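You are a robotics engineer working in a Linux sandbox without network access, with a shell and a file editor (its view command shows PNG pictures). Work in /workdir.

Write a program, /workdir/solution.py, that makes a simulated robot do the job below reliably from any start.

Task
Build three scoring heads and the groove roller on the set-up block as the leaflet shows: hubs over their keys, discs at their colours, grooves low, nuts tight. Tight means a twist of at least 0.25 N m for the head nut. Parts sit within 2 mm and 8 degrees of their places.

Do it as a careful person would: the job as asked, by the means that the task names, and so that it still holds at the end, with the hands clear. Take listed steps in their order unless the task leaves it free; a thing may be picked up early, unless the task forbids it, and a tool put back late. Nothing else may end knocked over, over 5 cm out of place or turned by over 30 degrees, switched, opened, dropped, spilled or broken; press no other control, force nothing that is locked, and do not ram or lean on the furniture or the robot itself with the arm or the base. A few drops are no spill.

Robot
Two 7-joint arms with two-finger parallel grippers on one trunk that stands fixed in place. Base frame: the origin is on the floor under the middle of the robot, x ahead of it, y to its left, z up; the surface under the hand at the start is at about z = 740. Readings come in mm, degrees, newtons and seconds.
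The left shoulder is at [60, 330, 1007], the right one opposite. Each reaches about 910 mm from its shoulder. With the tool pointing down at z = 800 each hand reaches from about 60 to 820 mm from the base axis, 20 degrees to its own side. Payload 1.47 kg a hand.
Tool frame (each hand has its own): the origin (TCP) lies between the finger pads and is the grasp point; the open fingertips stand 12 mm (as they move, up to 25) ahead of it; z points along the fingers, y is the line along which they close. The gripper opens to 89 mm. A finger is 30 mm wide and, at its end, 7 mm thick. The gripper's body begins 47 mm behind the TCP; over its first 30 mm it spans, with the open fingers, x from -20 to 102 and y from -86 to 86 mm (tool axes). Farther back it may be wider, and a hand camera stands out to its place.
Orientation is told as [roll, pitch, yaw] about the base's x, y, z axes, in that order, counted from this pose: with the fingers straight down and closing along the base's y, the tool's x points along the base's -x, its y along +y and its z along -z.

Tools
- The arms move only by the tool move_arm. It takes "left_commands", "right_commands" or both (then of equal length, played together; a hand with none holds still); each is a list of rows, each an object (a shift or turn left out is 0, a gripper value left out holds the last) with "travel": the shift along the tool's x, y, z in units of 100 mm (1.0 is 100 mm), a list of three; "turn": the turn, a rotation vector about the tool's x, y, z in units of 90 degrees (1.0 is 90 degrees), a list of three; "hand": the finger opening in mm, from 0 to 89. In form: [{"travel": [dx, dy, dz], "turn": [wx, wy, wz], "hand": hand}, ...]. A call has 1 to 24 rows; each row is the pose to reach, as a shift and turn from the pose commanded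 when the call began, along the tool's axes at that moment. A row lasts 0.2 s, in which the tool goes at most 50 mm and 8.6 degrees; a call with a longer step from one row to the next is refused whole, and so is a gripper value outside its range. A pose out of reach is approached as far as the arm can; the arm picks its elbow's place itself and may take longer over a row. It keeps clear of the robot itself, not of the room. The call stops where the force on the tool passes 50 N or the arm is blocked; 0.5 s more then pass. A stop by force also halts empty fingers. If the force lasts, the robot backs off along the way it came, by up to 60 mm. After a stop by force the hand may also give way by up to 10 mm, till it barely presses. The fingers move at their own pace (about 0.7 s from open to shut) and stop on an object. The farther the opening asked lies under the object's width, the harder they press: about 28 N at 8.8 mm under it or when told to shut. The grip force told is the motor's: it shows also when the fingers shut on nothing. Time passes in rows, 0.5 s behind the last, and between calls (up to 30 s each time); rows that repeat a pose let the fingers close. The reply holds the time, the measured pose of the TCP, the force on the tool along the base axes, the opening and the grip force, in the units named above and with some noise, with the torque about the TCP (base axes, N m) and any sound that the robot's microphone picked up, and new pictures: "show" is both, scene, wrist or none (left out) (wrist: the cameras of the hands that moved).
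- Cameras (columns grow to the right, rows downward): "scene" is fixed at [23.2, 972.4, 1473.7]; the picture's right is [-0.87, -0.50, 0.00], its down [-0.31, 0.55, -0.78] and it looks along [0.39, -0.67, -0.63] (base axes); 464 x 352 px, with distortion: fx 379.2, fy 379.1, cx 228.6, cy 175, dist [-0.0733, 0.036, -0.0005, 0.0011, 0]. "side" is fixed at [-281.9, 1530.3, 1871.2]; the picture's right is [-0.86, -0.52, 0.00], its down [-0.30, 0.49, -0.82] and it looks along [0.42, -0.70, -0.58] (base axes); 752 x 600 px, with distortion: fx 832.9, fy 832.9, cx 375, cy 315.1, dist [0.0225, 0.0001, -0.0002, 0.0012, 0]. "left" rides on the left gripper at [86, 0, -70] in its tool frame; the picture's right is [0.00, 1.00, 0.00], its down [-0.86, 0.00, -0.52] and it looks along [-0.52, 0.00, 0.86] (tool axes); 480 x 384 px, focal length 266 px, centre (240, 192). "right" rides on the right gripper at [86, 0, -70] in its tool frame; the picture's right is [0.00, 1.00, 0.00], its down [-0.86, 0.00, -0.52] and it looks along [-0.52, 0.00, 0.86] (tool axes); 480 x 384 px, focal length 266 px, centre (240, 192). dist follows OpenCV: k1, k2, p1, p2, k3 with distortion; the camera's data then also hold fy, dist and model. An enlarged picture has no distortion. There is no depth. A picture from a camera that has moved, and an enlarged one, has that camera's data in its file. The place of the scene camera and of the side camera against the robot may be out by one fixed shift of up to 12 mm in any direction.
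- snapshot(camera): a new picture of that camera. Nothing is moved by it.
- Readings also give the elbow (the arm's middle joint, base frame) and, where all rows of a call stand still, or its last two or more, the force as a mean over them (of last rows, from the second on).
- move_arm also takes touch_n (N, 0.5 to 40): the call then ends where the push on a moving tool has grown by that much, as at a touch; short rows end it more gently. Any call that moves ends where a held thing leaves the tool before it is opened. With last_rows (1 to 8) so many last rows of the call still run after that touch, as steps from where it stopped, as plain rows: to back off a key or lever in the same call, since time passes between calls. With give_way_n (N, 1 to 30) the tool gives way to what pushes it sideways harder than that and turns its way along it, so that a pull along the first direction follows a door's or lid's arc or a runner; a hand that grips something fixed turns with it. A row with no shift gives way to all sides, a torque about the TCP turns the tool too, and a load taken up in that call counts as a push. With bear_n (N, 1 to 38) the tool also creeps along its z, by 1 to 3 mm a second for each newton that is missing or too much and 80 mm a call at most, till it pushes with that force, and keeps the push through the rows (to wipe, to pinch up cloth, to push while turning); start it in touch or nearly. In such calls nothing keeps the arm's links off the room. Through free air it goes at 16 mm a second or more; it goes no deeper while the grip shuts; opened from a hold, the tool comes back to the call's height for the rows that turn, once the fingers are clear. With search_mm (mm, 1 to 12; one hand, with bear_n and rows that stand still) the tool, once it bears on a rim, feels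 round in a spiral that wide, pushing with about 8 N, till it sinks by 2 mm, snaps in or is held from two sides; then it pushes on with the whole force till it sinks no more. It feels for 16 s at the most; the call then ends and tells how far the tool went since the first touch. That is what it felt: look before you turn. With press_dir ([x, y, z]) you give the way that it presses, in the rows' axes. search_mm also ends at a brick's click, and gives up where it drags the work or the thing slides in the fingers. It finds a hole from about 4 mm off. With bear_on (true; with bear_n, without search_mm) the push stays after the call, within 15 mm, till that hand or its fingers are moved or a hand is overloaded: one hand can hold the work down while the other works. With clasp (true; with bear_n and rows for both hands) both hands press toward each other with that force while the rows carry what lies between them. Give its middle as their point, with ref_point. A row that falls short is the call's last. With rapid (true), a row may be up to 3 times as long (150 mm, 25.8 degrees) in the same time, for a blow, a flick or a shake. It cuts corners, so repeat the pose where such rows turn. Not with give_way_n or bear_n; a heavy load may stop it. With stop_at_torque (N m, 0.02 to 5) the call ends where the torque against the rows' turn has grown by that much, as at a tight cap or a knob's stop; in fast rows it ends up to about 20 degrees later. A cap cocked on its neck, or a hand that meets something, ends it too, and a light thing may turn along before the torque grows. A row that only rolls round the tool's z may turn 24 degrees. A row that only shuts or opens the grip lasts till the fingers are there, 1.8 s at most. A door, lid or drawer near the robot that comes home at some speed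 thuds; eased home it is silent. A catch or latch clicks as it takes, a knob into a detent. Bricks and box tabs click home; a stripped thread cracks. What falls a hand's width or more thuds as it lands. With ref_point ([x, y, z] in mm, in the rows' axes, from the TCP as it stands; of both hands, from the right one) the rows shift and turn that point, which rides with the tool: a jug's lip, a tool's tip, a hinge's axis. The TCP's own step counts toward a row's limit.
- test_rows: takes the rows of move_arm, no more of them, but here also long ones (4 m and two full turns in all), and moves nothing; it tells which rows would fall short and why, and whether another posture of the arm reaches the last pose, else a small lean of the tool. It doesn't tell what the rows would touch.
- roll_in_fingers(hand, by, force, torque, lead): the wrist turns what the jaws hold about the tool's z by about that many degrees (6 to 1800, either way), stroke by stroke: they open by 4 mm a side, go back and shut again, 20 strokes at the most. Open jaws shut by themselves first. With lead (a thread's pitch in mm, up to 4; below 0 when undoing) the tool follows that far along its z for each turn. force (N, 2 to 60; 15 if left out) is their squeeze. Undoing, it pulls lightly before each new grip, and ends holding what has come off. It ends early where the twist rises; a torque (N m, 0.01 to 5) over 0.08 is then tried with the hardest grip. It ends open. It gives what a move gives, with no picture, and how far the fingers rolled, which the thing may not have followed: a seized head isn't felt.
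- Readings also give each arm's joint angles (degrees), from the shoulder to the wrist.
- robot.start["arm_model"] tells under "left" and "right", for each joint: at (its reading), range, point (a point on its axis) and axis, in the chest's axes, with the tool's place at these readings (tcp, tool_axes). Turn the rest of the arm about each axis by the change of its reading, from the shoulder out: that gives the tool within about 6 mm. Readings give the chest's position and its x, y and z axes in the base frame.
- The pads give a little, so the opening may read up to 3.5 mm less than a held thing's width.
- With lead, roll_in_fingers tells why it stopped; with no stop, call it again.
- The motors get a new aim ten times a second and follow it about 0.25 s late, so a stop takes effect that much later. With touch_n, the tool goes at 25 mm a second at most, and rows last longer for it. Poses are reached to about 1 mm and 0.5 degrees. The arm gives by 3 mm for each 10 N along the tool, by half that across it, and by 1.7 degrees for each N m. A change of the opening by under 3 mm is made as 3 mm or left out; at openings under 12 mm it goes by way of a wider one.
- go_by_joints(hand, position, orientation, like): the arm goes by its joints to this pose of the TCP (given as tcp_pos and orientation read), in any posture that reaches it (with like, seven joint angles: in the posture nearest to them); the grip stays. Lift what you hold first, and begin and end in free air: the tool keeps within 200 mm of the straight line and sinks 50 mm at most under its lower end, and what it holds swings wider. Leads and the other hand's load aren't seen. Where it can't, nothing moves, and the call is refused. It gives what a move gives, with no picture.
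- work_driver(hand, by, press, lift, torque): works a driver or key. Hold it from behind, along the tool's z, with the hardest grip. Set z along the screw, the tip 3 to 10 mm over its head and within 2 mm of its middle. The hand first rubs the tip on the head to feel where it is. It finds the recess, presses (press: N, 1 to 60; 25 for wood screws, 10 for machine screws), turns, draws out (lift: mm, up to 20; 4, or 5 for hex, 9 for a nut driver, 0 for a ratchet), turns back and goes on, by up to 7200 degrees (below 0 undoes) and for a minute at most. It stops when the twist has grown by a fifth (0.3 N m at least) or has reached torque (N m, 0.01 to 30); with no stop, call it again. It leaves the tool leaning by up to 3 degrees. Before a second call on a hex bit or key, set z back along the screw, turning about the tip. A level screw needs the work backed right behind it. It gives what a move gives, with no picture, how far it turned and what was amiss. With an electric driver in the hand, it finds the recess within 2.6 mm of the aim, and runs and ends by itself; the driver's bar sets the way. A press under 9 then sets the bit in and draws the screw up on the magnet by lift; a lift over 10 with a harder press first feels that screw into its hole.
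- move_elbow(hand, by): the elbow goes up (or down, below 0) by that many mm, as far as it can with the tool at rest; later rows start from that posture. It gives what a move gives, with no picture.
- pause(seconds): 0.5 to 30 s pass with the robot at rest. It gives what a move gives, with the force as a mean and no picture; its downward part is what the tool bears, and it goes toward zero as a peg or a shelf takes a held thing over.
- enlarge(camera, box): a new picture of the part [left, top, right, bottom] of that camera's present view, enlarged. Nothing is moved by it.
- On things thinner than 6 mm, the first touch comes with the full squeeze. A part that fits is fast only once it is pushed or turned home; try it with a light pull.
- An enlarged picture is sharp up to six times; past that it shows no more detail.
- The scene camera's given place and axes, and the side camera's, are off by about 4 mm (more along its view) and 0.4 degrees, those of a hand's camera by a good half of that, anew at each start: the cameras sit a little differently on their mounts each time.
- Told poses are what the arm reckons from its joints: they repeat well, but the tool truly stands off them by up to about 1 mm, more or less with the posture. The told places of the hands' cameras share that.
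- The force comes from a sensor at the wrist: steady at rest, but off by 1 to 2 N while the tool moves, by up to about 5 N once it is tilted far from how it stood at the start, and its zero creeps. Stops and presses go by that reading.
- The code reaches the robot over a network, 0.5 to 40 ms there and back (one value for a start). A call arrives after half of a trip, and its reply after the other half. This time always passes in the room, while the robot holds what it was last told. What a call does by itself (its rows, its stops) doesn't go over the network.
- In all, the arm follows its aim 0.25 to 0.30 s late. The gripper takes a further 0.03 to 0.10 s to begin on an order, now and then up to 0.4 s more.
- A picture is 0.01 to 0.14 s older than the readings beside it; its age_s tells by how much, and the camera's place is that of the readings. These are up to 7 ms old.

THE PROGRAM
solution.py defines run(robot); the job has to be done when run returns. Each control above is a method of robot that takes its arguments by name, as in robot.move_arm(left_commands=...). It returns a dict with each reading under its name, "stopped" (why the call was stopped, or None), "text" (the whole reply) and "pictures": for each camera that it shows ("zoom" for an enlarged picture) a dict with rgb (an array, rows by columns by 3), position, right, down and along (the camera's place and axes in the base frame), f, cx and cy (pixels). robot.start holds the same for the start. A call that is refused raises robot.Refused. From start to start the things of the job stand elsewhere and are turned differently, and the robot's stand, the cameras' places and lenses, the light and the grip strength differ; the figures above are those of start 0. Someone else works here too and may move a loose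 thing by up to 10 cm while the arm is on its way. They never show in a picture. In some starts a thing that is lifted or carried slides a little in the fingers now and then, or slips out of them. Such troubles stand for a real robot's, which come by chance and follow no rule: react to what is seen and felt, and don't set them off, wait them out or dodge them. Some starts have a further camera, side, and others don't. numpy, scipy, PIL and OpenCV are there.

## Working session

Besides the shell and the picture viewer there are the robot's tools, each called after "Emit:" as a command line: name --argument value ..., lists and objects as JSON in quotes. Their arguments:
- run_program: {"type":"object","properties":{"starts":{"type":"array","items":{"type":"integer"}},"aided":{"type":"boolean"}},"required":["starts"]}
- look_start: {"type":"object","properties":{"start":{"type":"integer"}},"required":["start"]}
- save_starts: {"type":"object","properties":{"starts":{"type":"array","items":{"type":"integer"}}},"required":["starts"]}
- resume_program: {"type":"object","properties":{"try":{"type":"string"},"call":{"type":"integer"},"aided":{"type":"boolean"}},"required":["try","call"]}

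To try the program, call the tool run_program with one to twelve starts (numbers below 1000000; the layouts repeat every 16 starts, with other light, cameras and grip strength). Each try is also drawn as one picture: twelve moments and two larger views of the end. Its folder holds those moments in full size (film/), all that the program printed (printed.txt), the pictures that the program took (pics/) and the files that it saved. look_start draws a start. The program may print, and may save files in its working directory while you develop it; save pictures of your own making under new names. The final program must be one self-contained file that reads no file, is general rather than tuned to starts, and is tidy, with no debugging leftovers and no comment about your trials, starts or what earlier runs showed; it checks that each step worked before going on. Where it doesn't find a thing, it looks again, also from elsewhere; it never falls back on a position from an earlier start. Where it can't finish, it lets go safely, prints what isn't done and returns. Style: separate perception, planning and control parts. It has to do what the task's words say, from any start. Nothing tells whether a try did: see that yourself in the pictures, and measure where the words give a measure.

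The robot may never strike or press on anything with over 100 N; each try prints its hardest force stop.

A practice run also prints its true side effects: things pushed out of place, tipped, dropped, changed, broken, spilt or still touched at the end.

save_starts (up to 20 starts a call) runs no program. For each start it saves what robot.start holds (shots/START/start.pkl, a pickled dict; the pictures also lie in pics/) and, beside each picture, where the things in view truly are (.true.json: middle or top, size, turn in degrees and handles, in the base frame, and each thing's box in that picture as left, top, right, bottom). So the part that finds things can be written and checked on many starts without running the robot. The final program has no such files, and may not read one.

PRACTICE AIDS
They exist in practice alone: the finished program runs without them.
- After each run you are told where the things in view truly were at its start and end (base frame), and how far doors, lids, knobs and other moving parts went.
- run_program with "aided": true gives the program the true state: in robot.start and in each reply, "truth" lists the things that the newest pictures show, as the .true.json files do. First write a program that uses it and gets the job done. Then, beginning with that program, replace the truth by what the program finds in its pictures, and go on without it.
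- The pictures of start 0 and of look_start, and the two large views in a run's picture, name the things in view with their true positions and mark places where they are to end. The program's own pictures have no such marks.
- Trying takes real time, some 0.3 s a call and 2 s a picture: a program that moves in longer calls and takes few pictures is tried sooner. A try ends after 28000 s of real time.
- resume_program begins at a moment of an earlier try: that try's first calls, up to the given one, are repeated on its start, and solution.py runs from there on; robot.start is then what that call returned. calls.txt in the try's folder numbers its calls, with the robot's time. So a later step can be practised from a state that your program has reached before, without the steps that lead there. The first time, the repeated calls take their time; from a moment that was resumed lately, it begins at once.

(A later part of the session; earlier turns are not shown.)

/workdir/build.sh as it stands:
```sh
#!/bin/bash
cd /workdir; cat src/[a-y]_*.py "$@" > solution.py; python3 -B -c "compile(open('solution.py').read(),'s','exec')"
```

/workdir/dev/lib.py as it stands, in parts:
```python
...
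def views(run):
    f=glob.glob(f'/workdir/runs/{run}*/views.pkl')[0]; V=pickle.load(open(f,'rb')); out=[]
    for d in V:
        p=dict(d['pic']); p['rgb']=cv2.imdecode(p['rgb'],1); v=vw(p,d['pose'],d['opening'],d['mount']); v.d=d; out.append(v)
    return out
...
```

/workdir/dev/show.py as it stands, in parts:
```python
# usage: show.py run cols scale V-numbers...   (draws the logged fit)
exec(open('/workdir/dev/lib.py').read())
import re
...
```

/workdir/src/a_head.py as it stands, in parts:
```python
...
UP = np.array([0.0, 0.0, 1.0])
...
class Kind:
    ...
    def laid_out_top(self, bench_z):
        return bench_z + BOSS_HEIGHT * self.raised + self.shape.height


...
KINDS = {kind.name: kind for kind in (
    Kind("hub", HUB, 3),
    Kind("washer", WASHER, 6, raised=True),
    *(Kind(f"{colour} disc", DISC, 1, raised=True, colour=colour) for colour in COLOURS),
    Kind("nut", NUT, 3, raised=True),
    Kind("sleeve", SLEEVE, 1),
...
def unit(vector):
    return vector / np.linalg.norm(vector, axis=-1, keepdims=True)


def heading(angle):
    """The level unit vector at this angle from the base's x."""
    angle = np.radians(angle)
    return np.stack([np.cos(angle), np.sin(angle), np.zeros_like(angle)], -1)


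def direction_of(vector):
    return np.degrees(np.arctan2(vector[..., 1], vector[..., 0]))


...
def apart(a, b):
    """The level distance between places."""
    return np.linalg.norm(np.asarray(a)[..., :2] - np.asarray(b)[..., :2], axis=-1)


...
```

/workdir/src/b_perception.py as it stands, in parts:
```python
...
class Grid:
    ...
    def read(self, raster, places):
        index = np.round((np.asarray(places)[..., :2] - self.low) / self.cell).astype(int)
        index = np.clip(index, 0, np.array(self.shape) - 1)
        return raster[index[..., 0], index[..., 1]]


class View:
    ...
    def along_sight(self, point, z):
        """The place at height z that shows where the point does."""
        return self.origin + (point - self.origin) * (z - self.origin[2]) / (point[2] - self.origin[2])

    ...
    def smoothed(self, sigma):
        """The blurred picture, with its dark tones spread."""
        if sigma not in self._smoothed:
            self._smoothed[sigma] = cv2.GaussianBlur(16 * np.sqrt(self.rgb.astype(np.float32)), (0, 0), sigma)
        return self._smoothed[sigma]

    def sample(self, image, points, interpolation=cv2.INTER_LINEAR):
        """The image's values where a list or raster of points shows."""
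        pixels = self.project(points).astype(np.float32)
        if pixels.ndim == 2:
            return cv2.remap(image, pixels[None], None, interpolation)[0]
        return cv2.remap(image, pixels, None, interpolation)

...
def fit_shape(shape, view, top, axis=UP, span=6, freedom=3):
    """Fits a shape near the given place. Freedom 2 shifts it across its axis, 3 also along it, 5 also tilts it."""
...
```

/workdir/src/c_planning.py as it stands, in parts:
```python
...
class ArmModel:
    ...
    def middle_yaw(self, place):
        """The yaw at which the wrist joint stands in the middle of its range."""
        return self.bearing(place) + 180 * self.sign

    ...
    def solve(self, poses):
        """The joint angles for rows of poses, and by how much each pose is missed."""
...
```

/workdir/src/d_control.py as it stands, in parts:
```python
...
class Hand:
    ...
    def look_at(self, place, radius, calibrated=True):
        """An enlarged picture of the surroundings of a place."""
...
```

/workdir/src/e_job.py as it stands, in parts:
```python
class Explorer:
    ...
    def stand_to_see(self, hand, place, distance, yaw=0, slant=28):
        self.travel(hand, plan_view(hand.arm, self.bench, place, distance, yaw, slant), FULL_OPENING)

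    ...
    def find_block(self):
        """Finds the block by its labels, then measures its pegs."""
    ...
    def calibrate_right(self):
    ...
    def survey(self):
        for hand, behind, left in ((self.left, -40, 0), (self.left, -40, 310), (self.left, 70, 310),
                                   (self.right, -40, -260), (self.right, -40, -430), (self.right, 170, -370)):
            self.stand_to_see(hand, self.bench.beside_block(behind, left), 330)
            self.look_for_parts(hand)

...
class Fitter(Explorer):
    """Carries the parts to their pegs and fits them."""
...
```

View /tmp/a.png

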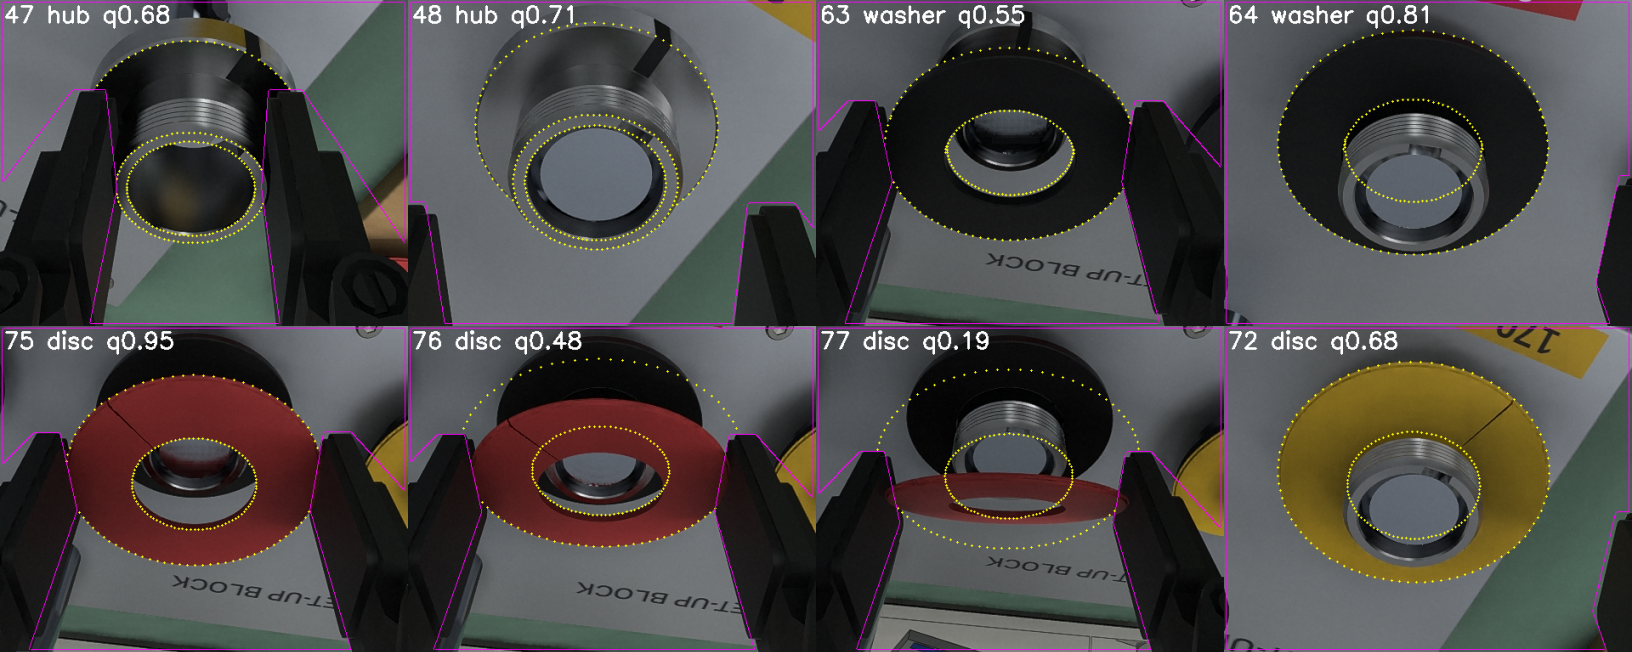

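```bash
cd /workdir; cat > dev/x_bundle.py <<'EOF'

def run(robot):
    import pickle
    F=Fitter(robot); F.find_block(); F.survey(); F.calibrate_right(); b=F.bench; out=[]
    for name in ('hub','washer','red disc','nut','sleeve','roller','collar'):
        part=min((p for p in b.parts if p.kind.name==name),key=lambda p:min(apart(p.top,h.arm.shoulder) for h in (F.left,F.right))-1000*(p.top[1]>50))
        hand=min((F.left,F.right),key=lambda h:apart(part.top,h.arm.shoulder)); sh=part.kind.shape
        for turn,dist in ((-150,140),(-80,170),(0,140),(80,170),(150,140),(0,230)):
            try: F.stand_to_see(hand,part.top,dist,hand.arm.middle_yaw(part.top)+turn,slant=38)
            except Setback: continue
            v=hand.look_at(part.top-UP*sh.height/3,max(sh.radius,sh.height/1.6)+9); out.append((name,part.top,v.no))
    pickle.dump((out,b.z),open('bundle.pkl','wb'))
EOF
./build.sh dev/x_bundle.py dev/x_log.py
```

```text
(no output)
```

Emit:
run_program --starts '[16,19,22]'

```text
start 16: the program ran to its end; ended at 313 s after 197 calls; force stops 0; side effects: none; picture: runs/015_start16/film.png
truly, at the start (base frame, mm): head hub middle [403.0, 60.0, 754.0], turned -109.0 degrees; head washer middle [412.0, 629.0, 759.0], turned -87.0 degrees; yellow head disc middle [613.0, 543.0, 758.0], turned -87.0 degrees; head washer middle [418.0, 531.0, 759.0], turned -87.0 degrees; head hub middle [470.0, -59.0, 754.0], turned 20.0 degrees; head washer middle [423.0, 433.0, 759.0], turned -87.0 degrees; red head disc middle [619.0, 445.0, 758.0], turned -17.0 degrees; head washer middle [510.0, 635.0, 759.0], turned -87.0 degrees; head hub middle [428.0, -138.0, 754.0], turned 105.0 degrees; head washer middle [516.0, 537.0, 759.0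], turned -87.0 degrees; blue head disc middle [608.0, 640.0, 758.0], turned 53.0 degrees; head washer middle [521.0, 439.0, 759.0], turned -87.0 degrees; bearing sleeve middle [437.0, 140.0, 773.0], turned -160.0 degrees; groove roller middle [656.0, -142.0, 760.0], turned 128.0 degrees; end collar middle [695.0, -237.0, 746.0], turned -58.0 degrees; head nut middle [563.0, 6.0, 761.0], turned -94.0 degrees
truly, at the end (base frame, mm): head hub middle [403.0, 60.0, 754.0], turned -109.0 degrees; head washer middle [412.0, 629.0, 759.0], turned -87.0 degrees; yellow head disc middle [613.0, 543.0, 758.0], turned -87.0 degrees; head washer middle [418.0, 531.0, 759.0], turned -87.0 degrees; head hub middle [470.0, -59.0, 754.0], turned 20.0 degrees; head washer middle [423.0, 433.0, 759.0], turned -87.0 degrees; red head disc middle [619.0, 445.0, 758.0], turned -17.0 degrees; head washer middle [510.0, 635.0, 759.0], turned -87.0 degrees; head hub middle [428.0, -138.0, 754.0], turned 105.0 degrees; head washer middle [516.0, 537.0, 759.0], turned -87.0 degrees; blue head disc middle [608.0, 640.0, 758.0], turned 53.0 degrees; head washer middle [521.0, 439.0, 759.0], turned -87.0 degrees; bearing sleeve middle [437.0, 140.0, 773.0], turned -160.0 degrees; groove roller middle [744.0, -144.0, 760.0], turned 127.0 degrees; end collar middle [695.0, -237.0, 746.0], turned -58.0 degrees; head nut middle [563.0, 6.0, 761.0], turned -94.0 degrees

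start 19: the program ran to its end; ended at 322 s after 196 calls; force stops 0; side effects: none; picture: runs/015_start19/film.png
truly, at the start (base frame, mm): head hub middle [363.0, 110.0, 754.0], turned 143.0 degrees; head washer middle [390.0, 636.0, 759.0], turned -92.0 degrees; yellow head disc middle [582.0, 530.0, 758.0], turned -92.0 degrees; head washer middle [386.0, 538.0, 759.0], turned -92.0 degrees; head hub middle [368.0, 3.0, 754.0], turned 45.0 degrees; head washer middle [382.0, 440.0, 759.0], turned -92.0 degrees; red head disc middle [578.0, 432.0, 758.0], turned -22.0 degrees; head washer middle [488.0, 632.0, 759.0], turned -92.0 degrees; head hub middle [377.0, -170.0, 754.0], turned 95.0 degrees; head washer middle [484.0, 534.0, 759.0], turned -92.0 degrees; blue head disc middle [586.0, 628.0, 758.0], turned 48.0 degrees; head washer middle [480.0, 436.0, 759.0], turned -92.0 degrees; bearing sleeve middle [603.0, -228.0, 773.0], turned -121.0 degrees; groove roller middle [616.0, 8.0, 760.0], turned -67.0 degrees; end collar middle [687.0, -168.0, 746.0], turned -121.0 degrees; head nut middle [520.0, 15.0, 761.0], turned -100.0 degrees
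truly, at the end (base frame, mm): head hub middle [363.0, 110.0, 754.0], turned 143.0 degrees; head washer middle [390.0, 636.0, 759.0], turned -92.0 degrees; yellow head disc middle [582.0, 530.0, 758.0], turned -92.0 degrees; head washer middle [386.0, 538.0, 759.0], turned -92.0 degrees; head hub middle [368.0, 3.0, 754.0], turned 45.0 degrees; head washer middle [382.0, 440.0, 759.0], turned -92.0 degrees; red head disc middle [578.0, 432.0, 758.0], turned -22.0 degrees; head washer middle [488.0, 632.0, 759.0], turned -92.0 degrees; head hub middle [377.0, -170.0, 754.0], turned 95.0 degrees; head washer middle [484.0, 534.0, 759.0], turned -92.0 degrees; blue head disc middle [586.0, 628.0, 758.0], turned 48.0 degrees; head washer middle [480.0, 436.0, 759.0], turned -92.0 degrees; bearing sleeve middle [603.0, -228.0, 773.0], turned -121.0 degrees; groove roller middle [616.0, 8.0, 760.0], turned -67.0 degrees; end collar middle [687.0, -168.0, 746.0], turned -121.0 degrees; head nut middle [520.0, 15.0, 761.0], turned -100.0 degrees

start 22: the program ran to its end; ended at 281 s after 188 calls; force stops 0; side effects: none; picture: runs/015_start22/film.png
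truly, at the start (base frame, mm): head hub middle [425.0, -28.0, 754.0], turned 31.0 degrees; head washer middle [400.0, 487.0, 759.0], turned -83.0 degrees; yellow head disc middle [606.0, 414.0, 758.0], turned -83.0 degrees; head washer middle [412.0, 389.0, 759.0], turned -83.0 degrees; head hub middle [417.0, -131.0, 754.0], turned -103.0 degrees; head washer middle [424.0, 292.0, 759.0], turned -83.0 degrees; red head disc middle [618.0, 316.0, 758.0], turned -13.0 degrees; head washer middle [497.0, 499.0, 759.0], turned -83.0 degrees; head hub middle [441.0, -215.0, 754.0], turned 8.0 degrees; head washer middle [509.0, 402.0, 759.0], turned -83.0 degrees; blue head disc middle [594.0, 511.0, 758.0], turned 57.0 degrees; head washer middle [521.0, 304.0, 759.0], turned -83.0 degrees; bearing sleeve middle [816.0, -127.0, 773.0], turned -43.0 degrees; groove roller middle [637.0, -193.0, 760.0], turned -115.0 degrees; end collar middle [611.0, -71.0, 746.0], turned -37.0 degrees; head nut middle [531.0, -92.0, 761.0], turned -91.0 degrees
truly, at the end (base frame, mm): head hub middle [425.0, -28.0, 754.0], turned 31.0 degrees; head washer middle [400.0, 487.0, 759.0], turned -83.0 degrees; yellow head disc middle [606.0, 414.0, 758.0], turned -83.0 degrees; head washer middle [412.0, 389.0, 759.0], turned -83.0 degrees; head hub middle [417.0, -131.0, 754.0], turned -103.0 degrees; head washer middle [424.0, 292.0, 759.0], turned -83.0 degrees; red head disc middle [618.0, 316.0, 758.0], turned -13.0 degrees; head washer middle [497.0, 499.0, 759.0], turned -83.0 degrees; head hub middle [441.0, -215.0, 754.0], turned 8.0 degrees; head washer middle [509.0, 402.0, 759.0], turned -83.0 degrees; blue head disc middle [594.0, 511.0, 758.0], turned 57.0 degrees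; head washer middle [521.0, 304.0, 759.0], turned -83.0 degrees; groove roller middle [637.0, -193.0, 760.0], turned -115.0 degrees; end collar middle [611.0, -71.0, 746.0], turned -37.0 degrees; head nut middle [531.0, -92.0, 761.0], turned -91.0 degrees; head nut middle [529.0, -180.0, 761.0], turned -91.0 degrees
```

```bash
cd /workdir; cat > /tmp/t6.py <<'EOF'
exec(open('/workdir/dev/lib.py').read())
import collections
maps=collections.defaultdict(list); rep=collections.defaultdict(list)
RS=np.arange(11,36.01,.05)
for run in ('015_start16','015_start19','015_start22'):
    V=views(run); out,bz=pickle.load(open(f'runs/{run}/bundle.pkl','rb'))
    for name in dict.fromkeys(n for n,_,_ in out):
        sh=KINDS[name].shape; F=[(V[i],fit_shape(sh,V[i],t,span=8)) for n,t,i in out if n==name]
        if name=='roller' and run.endswith('16'): print('roller 16',[(v.d['call'],round(f.quality,2)) for v,f in F])
        F=[(v,f) for v,f in F if f.quality>.5]
        if len(F)<3: continue
        A=np.zeros((3,3)); b=np.zeros(3)
        for v,f in F: r=unit(f.top-v.origin); M=np.eye(3)-np.outer(r,r); A+=M; b+=M@f.top
        c=np.linalg.solve(A,b)
        rep[name].append('z%+.2f q%.2f along%%[%s] perp%.2f'%(c[2]-KINDS[name].laid_out_top(bz),np.mean([f.quality for v,f in F]),' '.join('%.1f'%(100*(f.top-c)@unit(c-v.origin)/np.linalg.norm(c-v.origin)) for v,f in F),max(np.linalg.norm(np.cross(f.top-c,unit(c-v.origin))) for v,f in F)))
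        if len(sys.argv)>1:
          HS=np.arange(1.5,-sh.height-1.5,-.1); HS=HS[(HS>-13)|((name=='hub')&(HS<-16.5)&(HS>-20))|((name=='sleeve')&(HS<-52)&(HS>-57))]
          for v,f in F:
            top=v.along_sight(f.top,c[2]); im=v.smoothed(.8); g=np.sqrt(cv2.Sobel(im,cv2.CV_32F,1,0)**2+cv2.Sobel(im,cv2.CV_32F,0,1)**2).sum(2)/8; g=g/(g+15)
            toward=direction_of(v.origin-top); ch=[]
            for angs in (np.arange(-50,51,10),np.r_[np.arange(75,106,6),-np.arange(75,106,6)],np.arange(130,231,10)):
                ch.append(np.mean([v.sample(g,top+RS[None,:,None]*heading(toward+a)+HS[:,None,None]*UP) for a in angs],0))
            maps[name].append(np.dstack(ch))
for k,r in rep.items(): print(k); [print('   ',x) for x in r]
if len(sys.argv)>1:
  ims=[]
  for k,m in maps.items():
    im=cv2.resize((np.mean(m,0)*420).clip(0,255).astype(np.uint8),None,fx=1.6,fy=1.6*2,interpolation=cv2.INTER_LINEAR)
    for r in range(12,36): x=int((r-11)*32); cv2.line(im,(x,40),(x,56),(255,255,255)); cv2.putText(im,str(r),(x-8,12),0,.4,(255,255,255))
    for r,h,w in KINDS[k].shape.edges:
        if h>-13: cv2.circle(im,(int((r-11)*32),int((1.5-h)*32)),5,(255,255,0),1)
    cv2.putText(im,k,(300,100),0,1,(255,255,255)); ims.append(im[:{'washer':210,'red disc':170,'nut':150,'hub':150,'sleeve':150,'roller':340,'collar':150}[k]])
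  L,R=np.vstack(ims[:4]),np.vstack(ims[4:]); h=max(len(L),len(R))
  cv2.imwrite('/tmp/a.png',np.hstack([np.pad(x,((0,h-len(x)),(0,0),(0,0))) for x in (L,R)])[:,:,::-1])
EOF
python3 /tmp/t6.py m; grep -n "roller" runs/015_start16/log.txt | cut -c1-160 | head -3; grep -h "solve_mount" runs/015_start*/log.txt | sed 's/.*= (//' | cut -c1-260
```

```text
roller 16 [(168, 0.08), (170, 0.07), (172, 0.07), (174, 0.05), (177, 0.08), (181, 0.07)]
hub
    z-0.29 q0.66 along%[0.1 2.1 0.4 1.9 2.2 0.2] perp0.31
    z-0.82 q0.65 along%[1.5 1.2 -0.2 1.7 2.2 1.2] perp0.32
    z-5.44 q0.64 along%[0.0 0.5 0.4 1.2 -0.5 1.2] perp0.41
washer
    z-0.08 q0.69 along%[0.9 0.6 0.4 0.5 0.3 0.6] perp0.19
    z-0.22 q0.72 along%[0.6 0.8 0.4 0.7 0.6 0.6] perp0.56
    z-0.18 q0.73 along%[0.6 0.5 0.4 0.6 0.4 0.6] perp0.13
red disc
    z+0.15 q0.94 along%[-0.0 -0.2 -0.2 -0.3 -0.1 -0.1] perp0.24
    z+0.25 q0.93 along%[-0.2 -0.3 -0.4 -0.2 -0.4 -0.5] perp0.19
    z+0.22 q0.95 along%[-0.0 -0.1 -0.2 -0.2 -0.3 -0.2] perp0.23
nut
    z-4.48 q0.84 along%[-0.3 1.3 -0.3 -0.4 -0.3 -0.2] perp0.27
    z-0.09 q0.83 along%[-1.0 0.7 -0.8 -0.9 -0.8 -0.6] perp0.20
    z-4.93 q0.86 along%[-0.0 0.9 0.1 -0.2 -0.3 0.2] perp0.44
sleeve
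    z-0.13 q0.84 along%[0.2 0.3 -0.4 0.2 0.5 -0.3] perp0.29
    z-0.63 q0.81 along%[-0.6 -1.0 -0.9 -0.4 -0.3 -0.4] perp0.39
    z-2.64 q0.62 along%[4.2 2.9 1.8 3.5 2.6 2.9] perp0.58
collar
    z-4.59 q0.91 along%[-0.2 -0.3 -0.4 -0.3 -0.4 -0.3] perp0.22
    z-0.04 q0.89 along%[-0.7 -0.7 -1.1 -0.9 -0.8 -0.6] perp0.32
    z-5.02 q0.88 along%[-0.4 -0.3 -0.6 -0.4 -0.5 -0.1] perp0.64
roller
    z-0.06 q0.66 along%[-0.2 -0.0 -0.1 -0.2 -0.4 -0.2] perp0.32
    z-5.60 q0.62 along%[-1.0 -0.4 -0.2 -0.1] perp0.37
51:  64   69.1  identify V39 [665.9 -145.8 771.2] [743.2 760.2] = (roller, fit[657.5 -144.5 778.4] lean0.0 q0.76) 
52:  64   69.1  note  roller[657.5 -144.5 778.4] V39 fit[657.5 -144.5 778.4] lean0.0 q0.76 = None 
[1.0 2.7 1.4 0.0 0.0 0.0], {yellow:[546.5 314.2 782.1], red:[546.5 220.0 782.3], blue:[546.4 126.1 782.1], tall:[640.3 173.1 809.3]}, [0.132 0.091 0.102 0.129 0.134 0.187 0.187 0.133 0.128]) 
[-0.3 -2.2 -1.0 -0.1 0.2 -0.0], {part:[550.3 -170.1 763.3]}, [0.096 0.235 0.290 0.088 0.173 0.158]) 
[-3.1 1.0 0.6 -0.2 0.1 -0.0], {yellow:[496.9 312.4 782.8], red:[496.6 218.6 782.9], blue:[496.6 124.9 783.1], tall:[590.7 171.9 810.2]}, [0.081 0.199 0.067 0.162 0.185 0.095 0.070 0.135 0.219]) 
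[-1.2 2.4 1.2 -0.2 -0.2 0.0], {part:[489.0 -156.8 768.8]}, [0.191 0.455 0.452 0.472 0.155 0.142]) 
[-0.4 1.2 0.7 -0.0 -0.1 0.0], {yellow:[547.1 214.4 778.9], red:[547.1 120.4 778.8], blue:[547.1 26.4 778.7], tall:[641.2 73.4 805.7]}, [0.119 0.058 0.080 0.039 0.060 0.147 0.091 0.073 0.129]) 
[-2.7 -0.9 -0.4 -0.0 -0.1 0.0], {part:[527.1 -267.6 759.2]}, [0.166 0.212 0.267 0.222 0.434 0.208]) 
```

View /tmp/a.png

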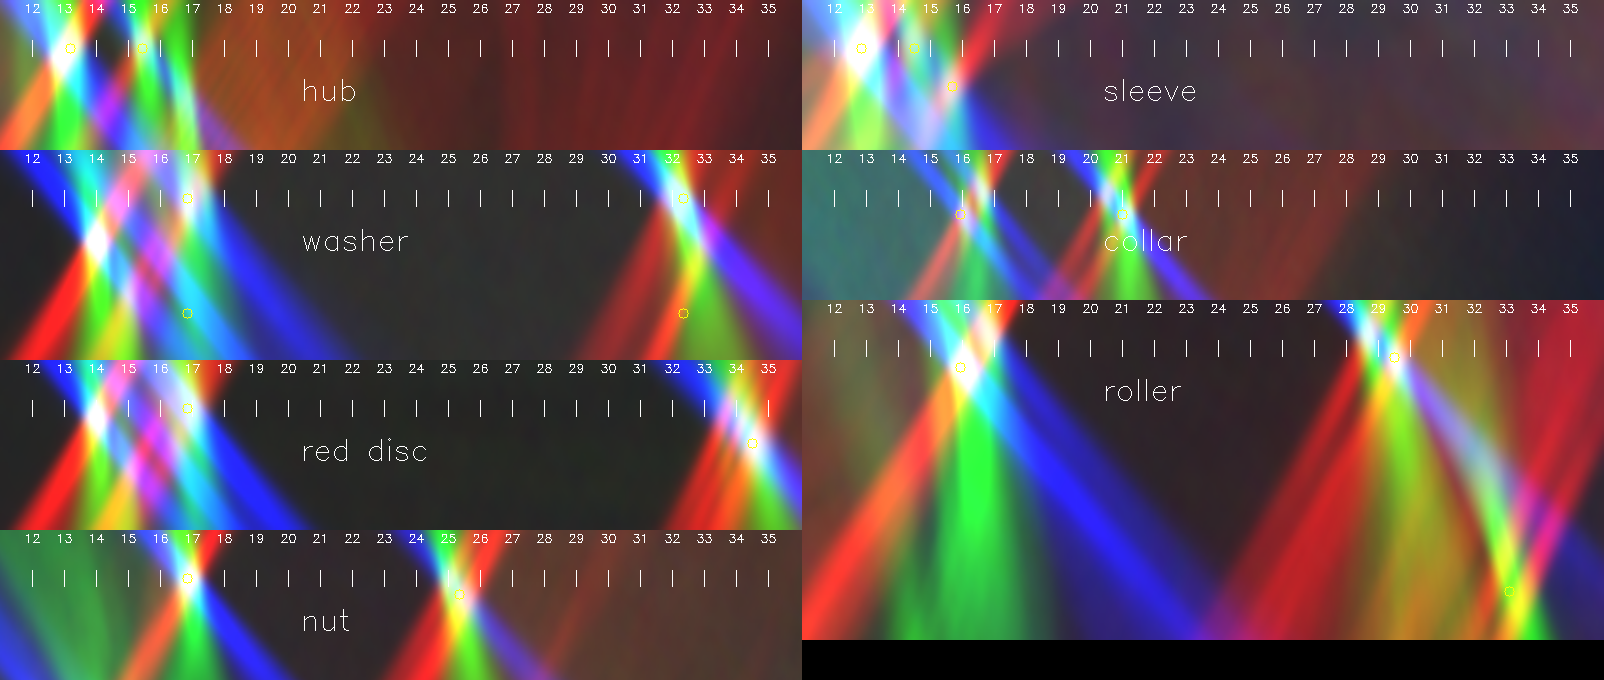

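```bash
cd /workdir && ls -la . src dev && wc -l src/*.py && cat build.sh && cat src/a_head.py
```

```text
.:
total 104
drwxr-xr-x  8 agent agent  4096 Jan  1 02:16 .
drwxr-xr-x 22 root  root   4096 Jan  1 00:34 ..
-rwxr-xr-x  1 agent agent   127 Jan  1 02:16 build.sh
drwxr-xr-x  2 agent agent  4096 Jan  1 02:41 dev
drwxr-xr-x  2 agent agent  4096 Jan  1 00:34 pics
drwxr-xr-x 23 agent agent  4096 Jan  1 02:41 runs
drwxr-xr-x 18 agent agent  4096 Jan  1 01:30 shots
-rw-r--r--  1 agent agent 66845 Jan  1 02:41 solution.py
drwxr-xr-x  2 agent agent  4096 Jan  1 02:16 src
drwxr-xr-x  3 agent agent  4096 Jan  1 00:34 start0

dev:
total 68
drwxr-xr-x 2 agent agent 4096 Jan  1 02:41 .
drwxr-xr-x 8 agent agent 4096 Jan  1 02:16 ..
-rw-r--r-- 1 agent agent 2291 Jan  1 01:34 base.py
-rw-r--r-- 1 agent agent  465 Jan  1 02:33 ed.py
-rw-r--r-- 1 agent agent 2056 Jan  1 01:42 exp.py
-rw-r--r-- 1 agent agent 5308 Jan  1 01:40 fit0.py
-rw-r--r-- 1 agent agent 2552 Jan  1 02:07 kin0.py
-rw-r--r-- 1 agent agent 2165 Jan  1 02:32 lib.py
-rw-r--r-- 1 agent agent 2541 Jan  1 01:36 meas.py
-rw-r--r-- 1 agent agent  372 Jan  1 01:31 mont.py
-rw-r--r-- 1 agent agent 1666 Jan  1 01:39 ortho.py
-rw-r--r-- 1 agent agent  785 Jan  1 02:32 show.py
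-rw-r--r-- 1 agent agent  836 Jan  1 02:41 x_bundle.py
-rw-r--r-- 1 agent agent 2066 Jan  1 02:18 x_gather.py
-rw-r--r-- 1 agent agent 4453 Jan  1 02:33 x_log.py

src:
total 80
drwxr-xr-x 2 agent agent  4096 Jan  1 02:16 .
drwxr-xr-x 8 agent agent  4096 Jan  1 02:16 ..
-rw-r--r-- 1 agent agent  5559 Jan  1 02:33 a_head.py
-rw-r--r-- 1 agent agent 16085 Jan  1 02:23 b_perception.py
-rw-r--r-- 1 agent agent 16705 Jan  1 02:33 c_planning.py
-rw-r--r-- 1 agent agent  4645 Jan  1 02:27 d_control.py
-rw-r--r-- 1 agent agent 18562 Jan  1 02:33 e_job.py
  147 src/a_head.py
  308 src/b_perception.py
  350 src/c_planning.py
  101 src/d_control.py
  358 src/e_job.py
 1264 total
#!/bin/bash
cd /workdir; cat src/[a-y]_*.py "$@" > solution.py; python3 -B -c "compile(open('solution.py').read(),'s','exec')"
"""Builds three scoring heads and the groove roller on the set-up block.

The hand cameras find the block and the parts by their circular edges. The left arm fits
the parts in the leaflet's order; the right arm brings it what lies out of its reach.

Lengths are in mm, angles in degrees, forces in N, all in the robot's base frame.
A pose is [x, y, z, roll, pitch, yaw]; its yaw is not wrapped, as it follows the wrist joint.
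"""

import itertools
from dataclasses import dataclass, field

import cv2
import numpy as np
from scipy.ndimage import minimum_filter1d, uniform_filter1d
from scipy.optimize import least_squares
from scipy.spatial.transform import Rotation

UP = np.array([0.0, 0.0, 1.0])


class Setback(Exception):
    """A step did not work out; it may be tried again after a fresh look."""


# ======================================================================================
# The things of the job and the gripper
# ======================================================================================

@dataclass(frozen=True)
class Shape:
    """A turned part. Heights are counted from its top face, upward."""

    height: float
    radius: float
    edges: tuple            # circles that show in a picture: (radius, height, weight)
    solids: tuple           # tubes that hide what is behind them: (low, high, inner, outer)
    grip_width: float = 0   # its diameter where the fingers hold it
    grip_depth: float = 0   # how far under its top the fingertips go
    matt: bool = False      # so dull that only its silhouette shows
    shoulder: float = 0     # how far over its foot the parts that go on it rest

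    @property
    def approach_opening(self):
        return self.grip_width + 18


PEG = Shape(25, 12.7, ((10.7, 0, 1), (12.7, -2, 1)), ((-25, -2, 0, 12.7), (-2, 0, 0, 10.7)))
HUB = Shape(28, 25.4, ((13.2, 0, 1), (15.45, 0, 0.8), (25.2, -18.3, 0.7)),
            ((-28, -18, 12.85, 25), (-18, -1.2, 13.2, 16.65), (-1.2, 0, 13.2, 15.4)), 33.3, 15, shoulder=10)
WASHER = Shape(3.6, 32.35, ((16.85, 0, 1), (32.35, 0, 1), (32.35, -3.6, 1), (16.85, -3.6, 0.5)),
               ((-3.6, 0, 16.85, 32.35),), 64.7, 6.5, matt=True)
DISC = Shape(2.3, 34.5, ((16.85, 0, 1), (34.5, -1.1, 1)), ((-2.3, 0, 16.85, 33),), 69, 5.5)
NUT = Shape(8, 25.4, ((16.85, 0, 1), (25.35, -0.5, 1)), ((-8, 0, 16.85, 24.9),), 50.8, 6.5)
SLEEVE = Shape(66, 19.8, ((12.85, 0, 1), (14.5, 0, 0.5), (15.7, -1.2, 0.7), (19.5, -54, 0.5)),
               ((-66, -54, 12.85, 19.3), (-54, -1.2, 12.85, 15.7), (-1.2, 0, 12.85, 14.5)), 31.4, 28, shoulder=12)
ROLLER = Shape(40, 33.3, ((15.95, -0.6, 1), (29.5, -0.3, 1), (33.1, -7.6, 0.7)),
               ((-40, -7.6, 16.6, 33), (-7.6, 0, 16.6, 29.3)), 66.6, 28)
COLLAR = Shape(12.7, 21, ((15.95, -0.5, 1), (21, -0.5, 1), (21, -12.2, 0.7), (15.95, -12.2, 0.7)),
               ((-12.7, 0, 16.5, 20.5),), 42, 10.5)


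@dataclass(frozen=True)
class Kind:
    name: str
    shape: Shape
    count: int
    raised: bool = False    # laid out on a wooden boss, not on the bare bench
    colour: str = None

    def laid_out_top(self, bench_z):
        return bench_z + BOSS_HEIGHT * self.raised + self.shape.height


COLOURS = ("yellow", "red", "blue")
KINDS = {kind.name: kind for kind in (
    Kind("hub", HUB, 3),
    Kind("washer", WASHER, 6, raised=True),
    *(Kind(f"{colour} disc", DISC, 1, raised=True, colour=colour) for colour in COLOURS),
    Kind("nut", NUT, 3, raised=True),
    Kind("sleeve", SLEEVE, 1),
    Kind("roller", ROLLER, 1),
    Kind("collar", COLLAR, 1),
)}

NOMINAL_BENCH_Z = 740
BOSS_HEIGHT = 17
BLOCK_HEIGHT = 14
PEG_SPACING = 98
LABEL_TO_PEG = 42
SHORT_PEG, TALL_PEG = 25, 52
TALL_PEG_PLACE = (94, -48)      # behind and left of the middle peg

FINGERS_DOWN = np.diag([-1.0, 1.0, -1.0])
FULL_OPENING = 89
PAD_HALF_WIDTH = 14.5
CAMERA_PLACE = np.array([86.0, 0.0, -70.0])
CAMERA_AXES = np.array([[0, 1, 0], [-0.856, 0, -0.517], [-0.517, 0, 0.856]])


def tool_axes(pose):
    """The tool's x, y and z as columns, for one pose or many."""
    return Rotation.from_euler("xyz", np.asarray(pose)[..., 3:], degrees=True).as_matrix() @ FINGERS_DOWN


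def tip_reach(opening):
    """How far the fingertips stand ahead of the TCP."""
    return np.interp(opening, [15, 32, 42, 51, 65, 69, 75, 89], [25.5, 24.9, 24.1, 22.8, 19.9, 19, 17.3, 12.2])


def finger_corners(opening):
    """The corners of both fingers in the tool frame: [finger, tip or root, corner, xyz]."""
    inner = opening / 2
    tip = [(x, y, tip_reach(opening)) for x in (-PAD_HALF_WIDTH, PAD_HALF_WIDTH) for y in (inner + 1, inner + 8)]
    root = [(x, y, -47) for x in (-PAD_HALF_WIDTH, PAD_HALF_WIDTH) for y in (inner + 2, inner + 26)]
    return np.array([tip, root]) * np.array([[1, 1, 1], [1, -1, 1]])[:, None, None]


def unit(vector):
    return vector / np.linalg.norm(vector, axis=-1, keepdims=True)


def heading(angle):
    """The level unit vector at this angle from the base's x."""
    angle = np.radians(angle)
    return np.stack([np.cos(angle), np.sin(angle), np.zeros_like(angle)], -1)


def direction_of(vector):
    return np.degrees(np.arctan2(vector[..., 1], vector[..., 0]))


def wrap(angle):
    return (angle + 180) % 360 - 180


def apart(a, b):
    """The level distance between places."""
    return np.linalg.norm(np.asarray(a)[..., :2] - np.asarray(b)[..., :2], axis=-1)


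def frame_about(axis):
    """Right-handed axes, as columns, whose z is the given axis."""
    x = unit(np.cross([0, 1.0, 0] if abs(axis[1]) < 0.9 else UP, axis))
    return np.stack([x, np.cross(axis, x), axis], 1)
```

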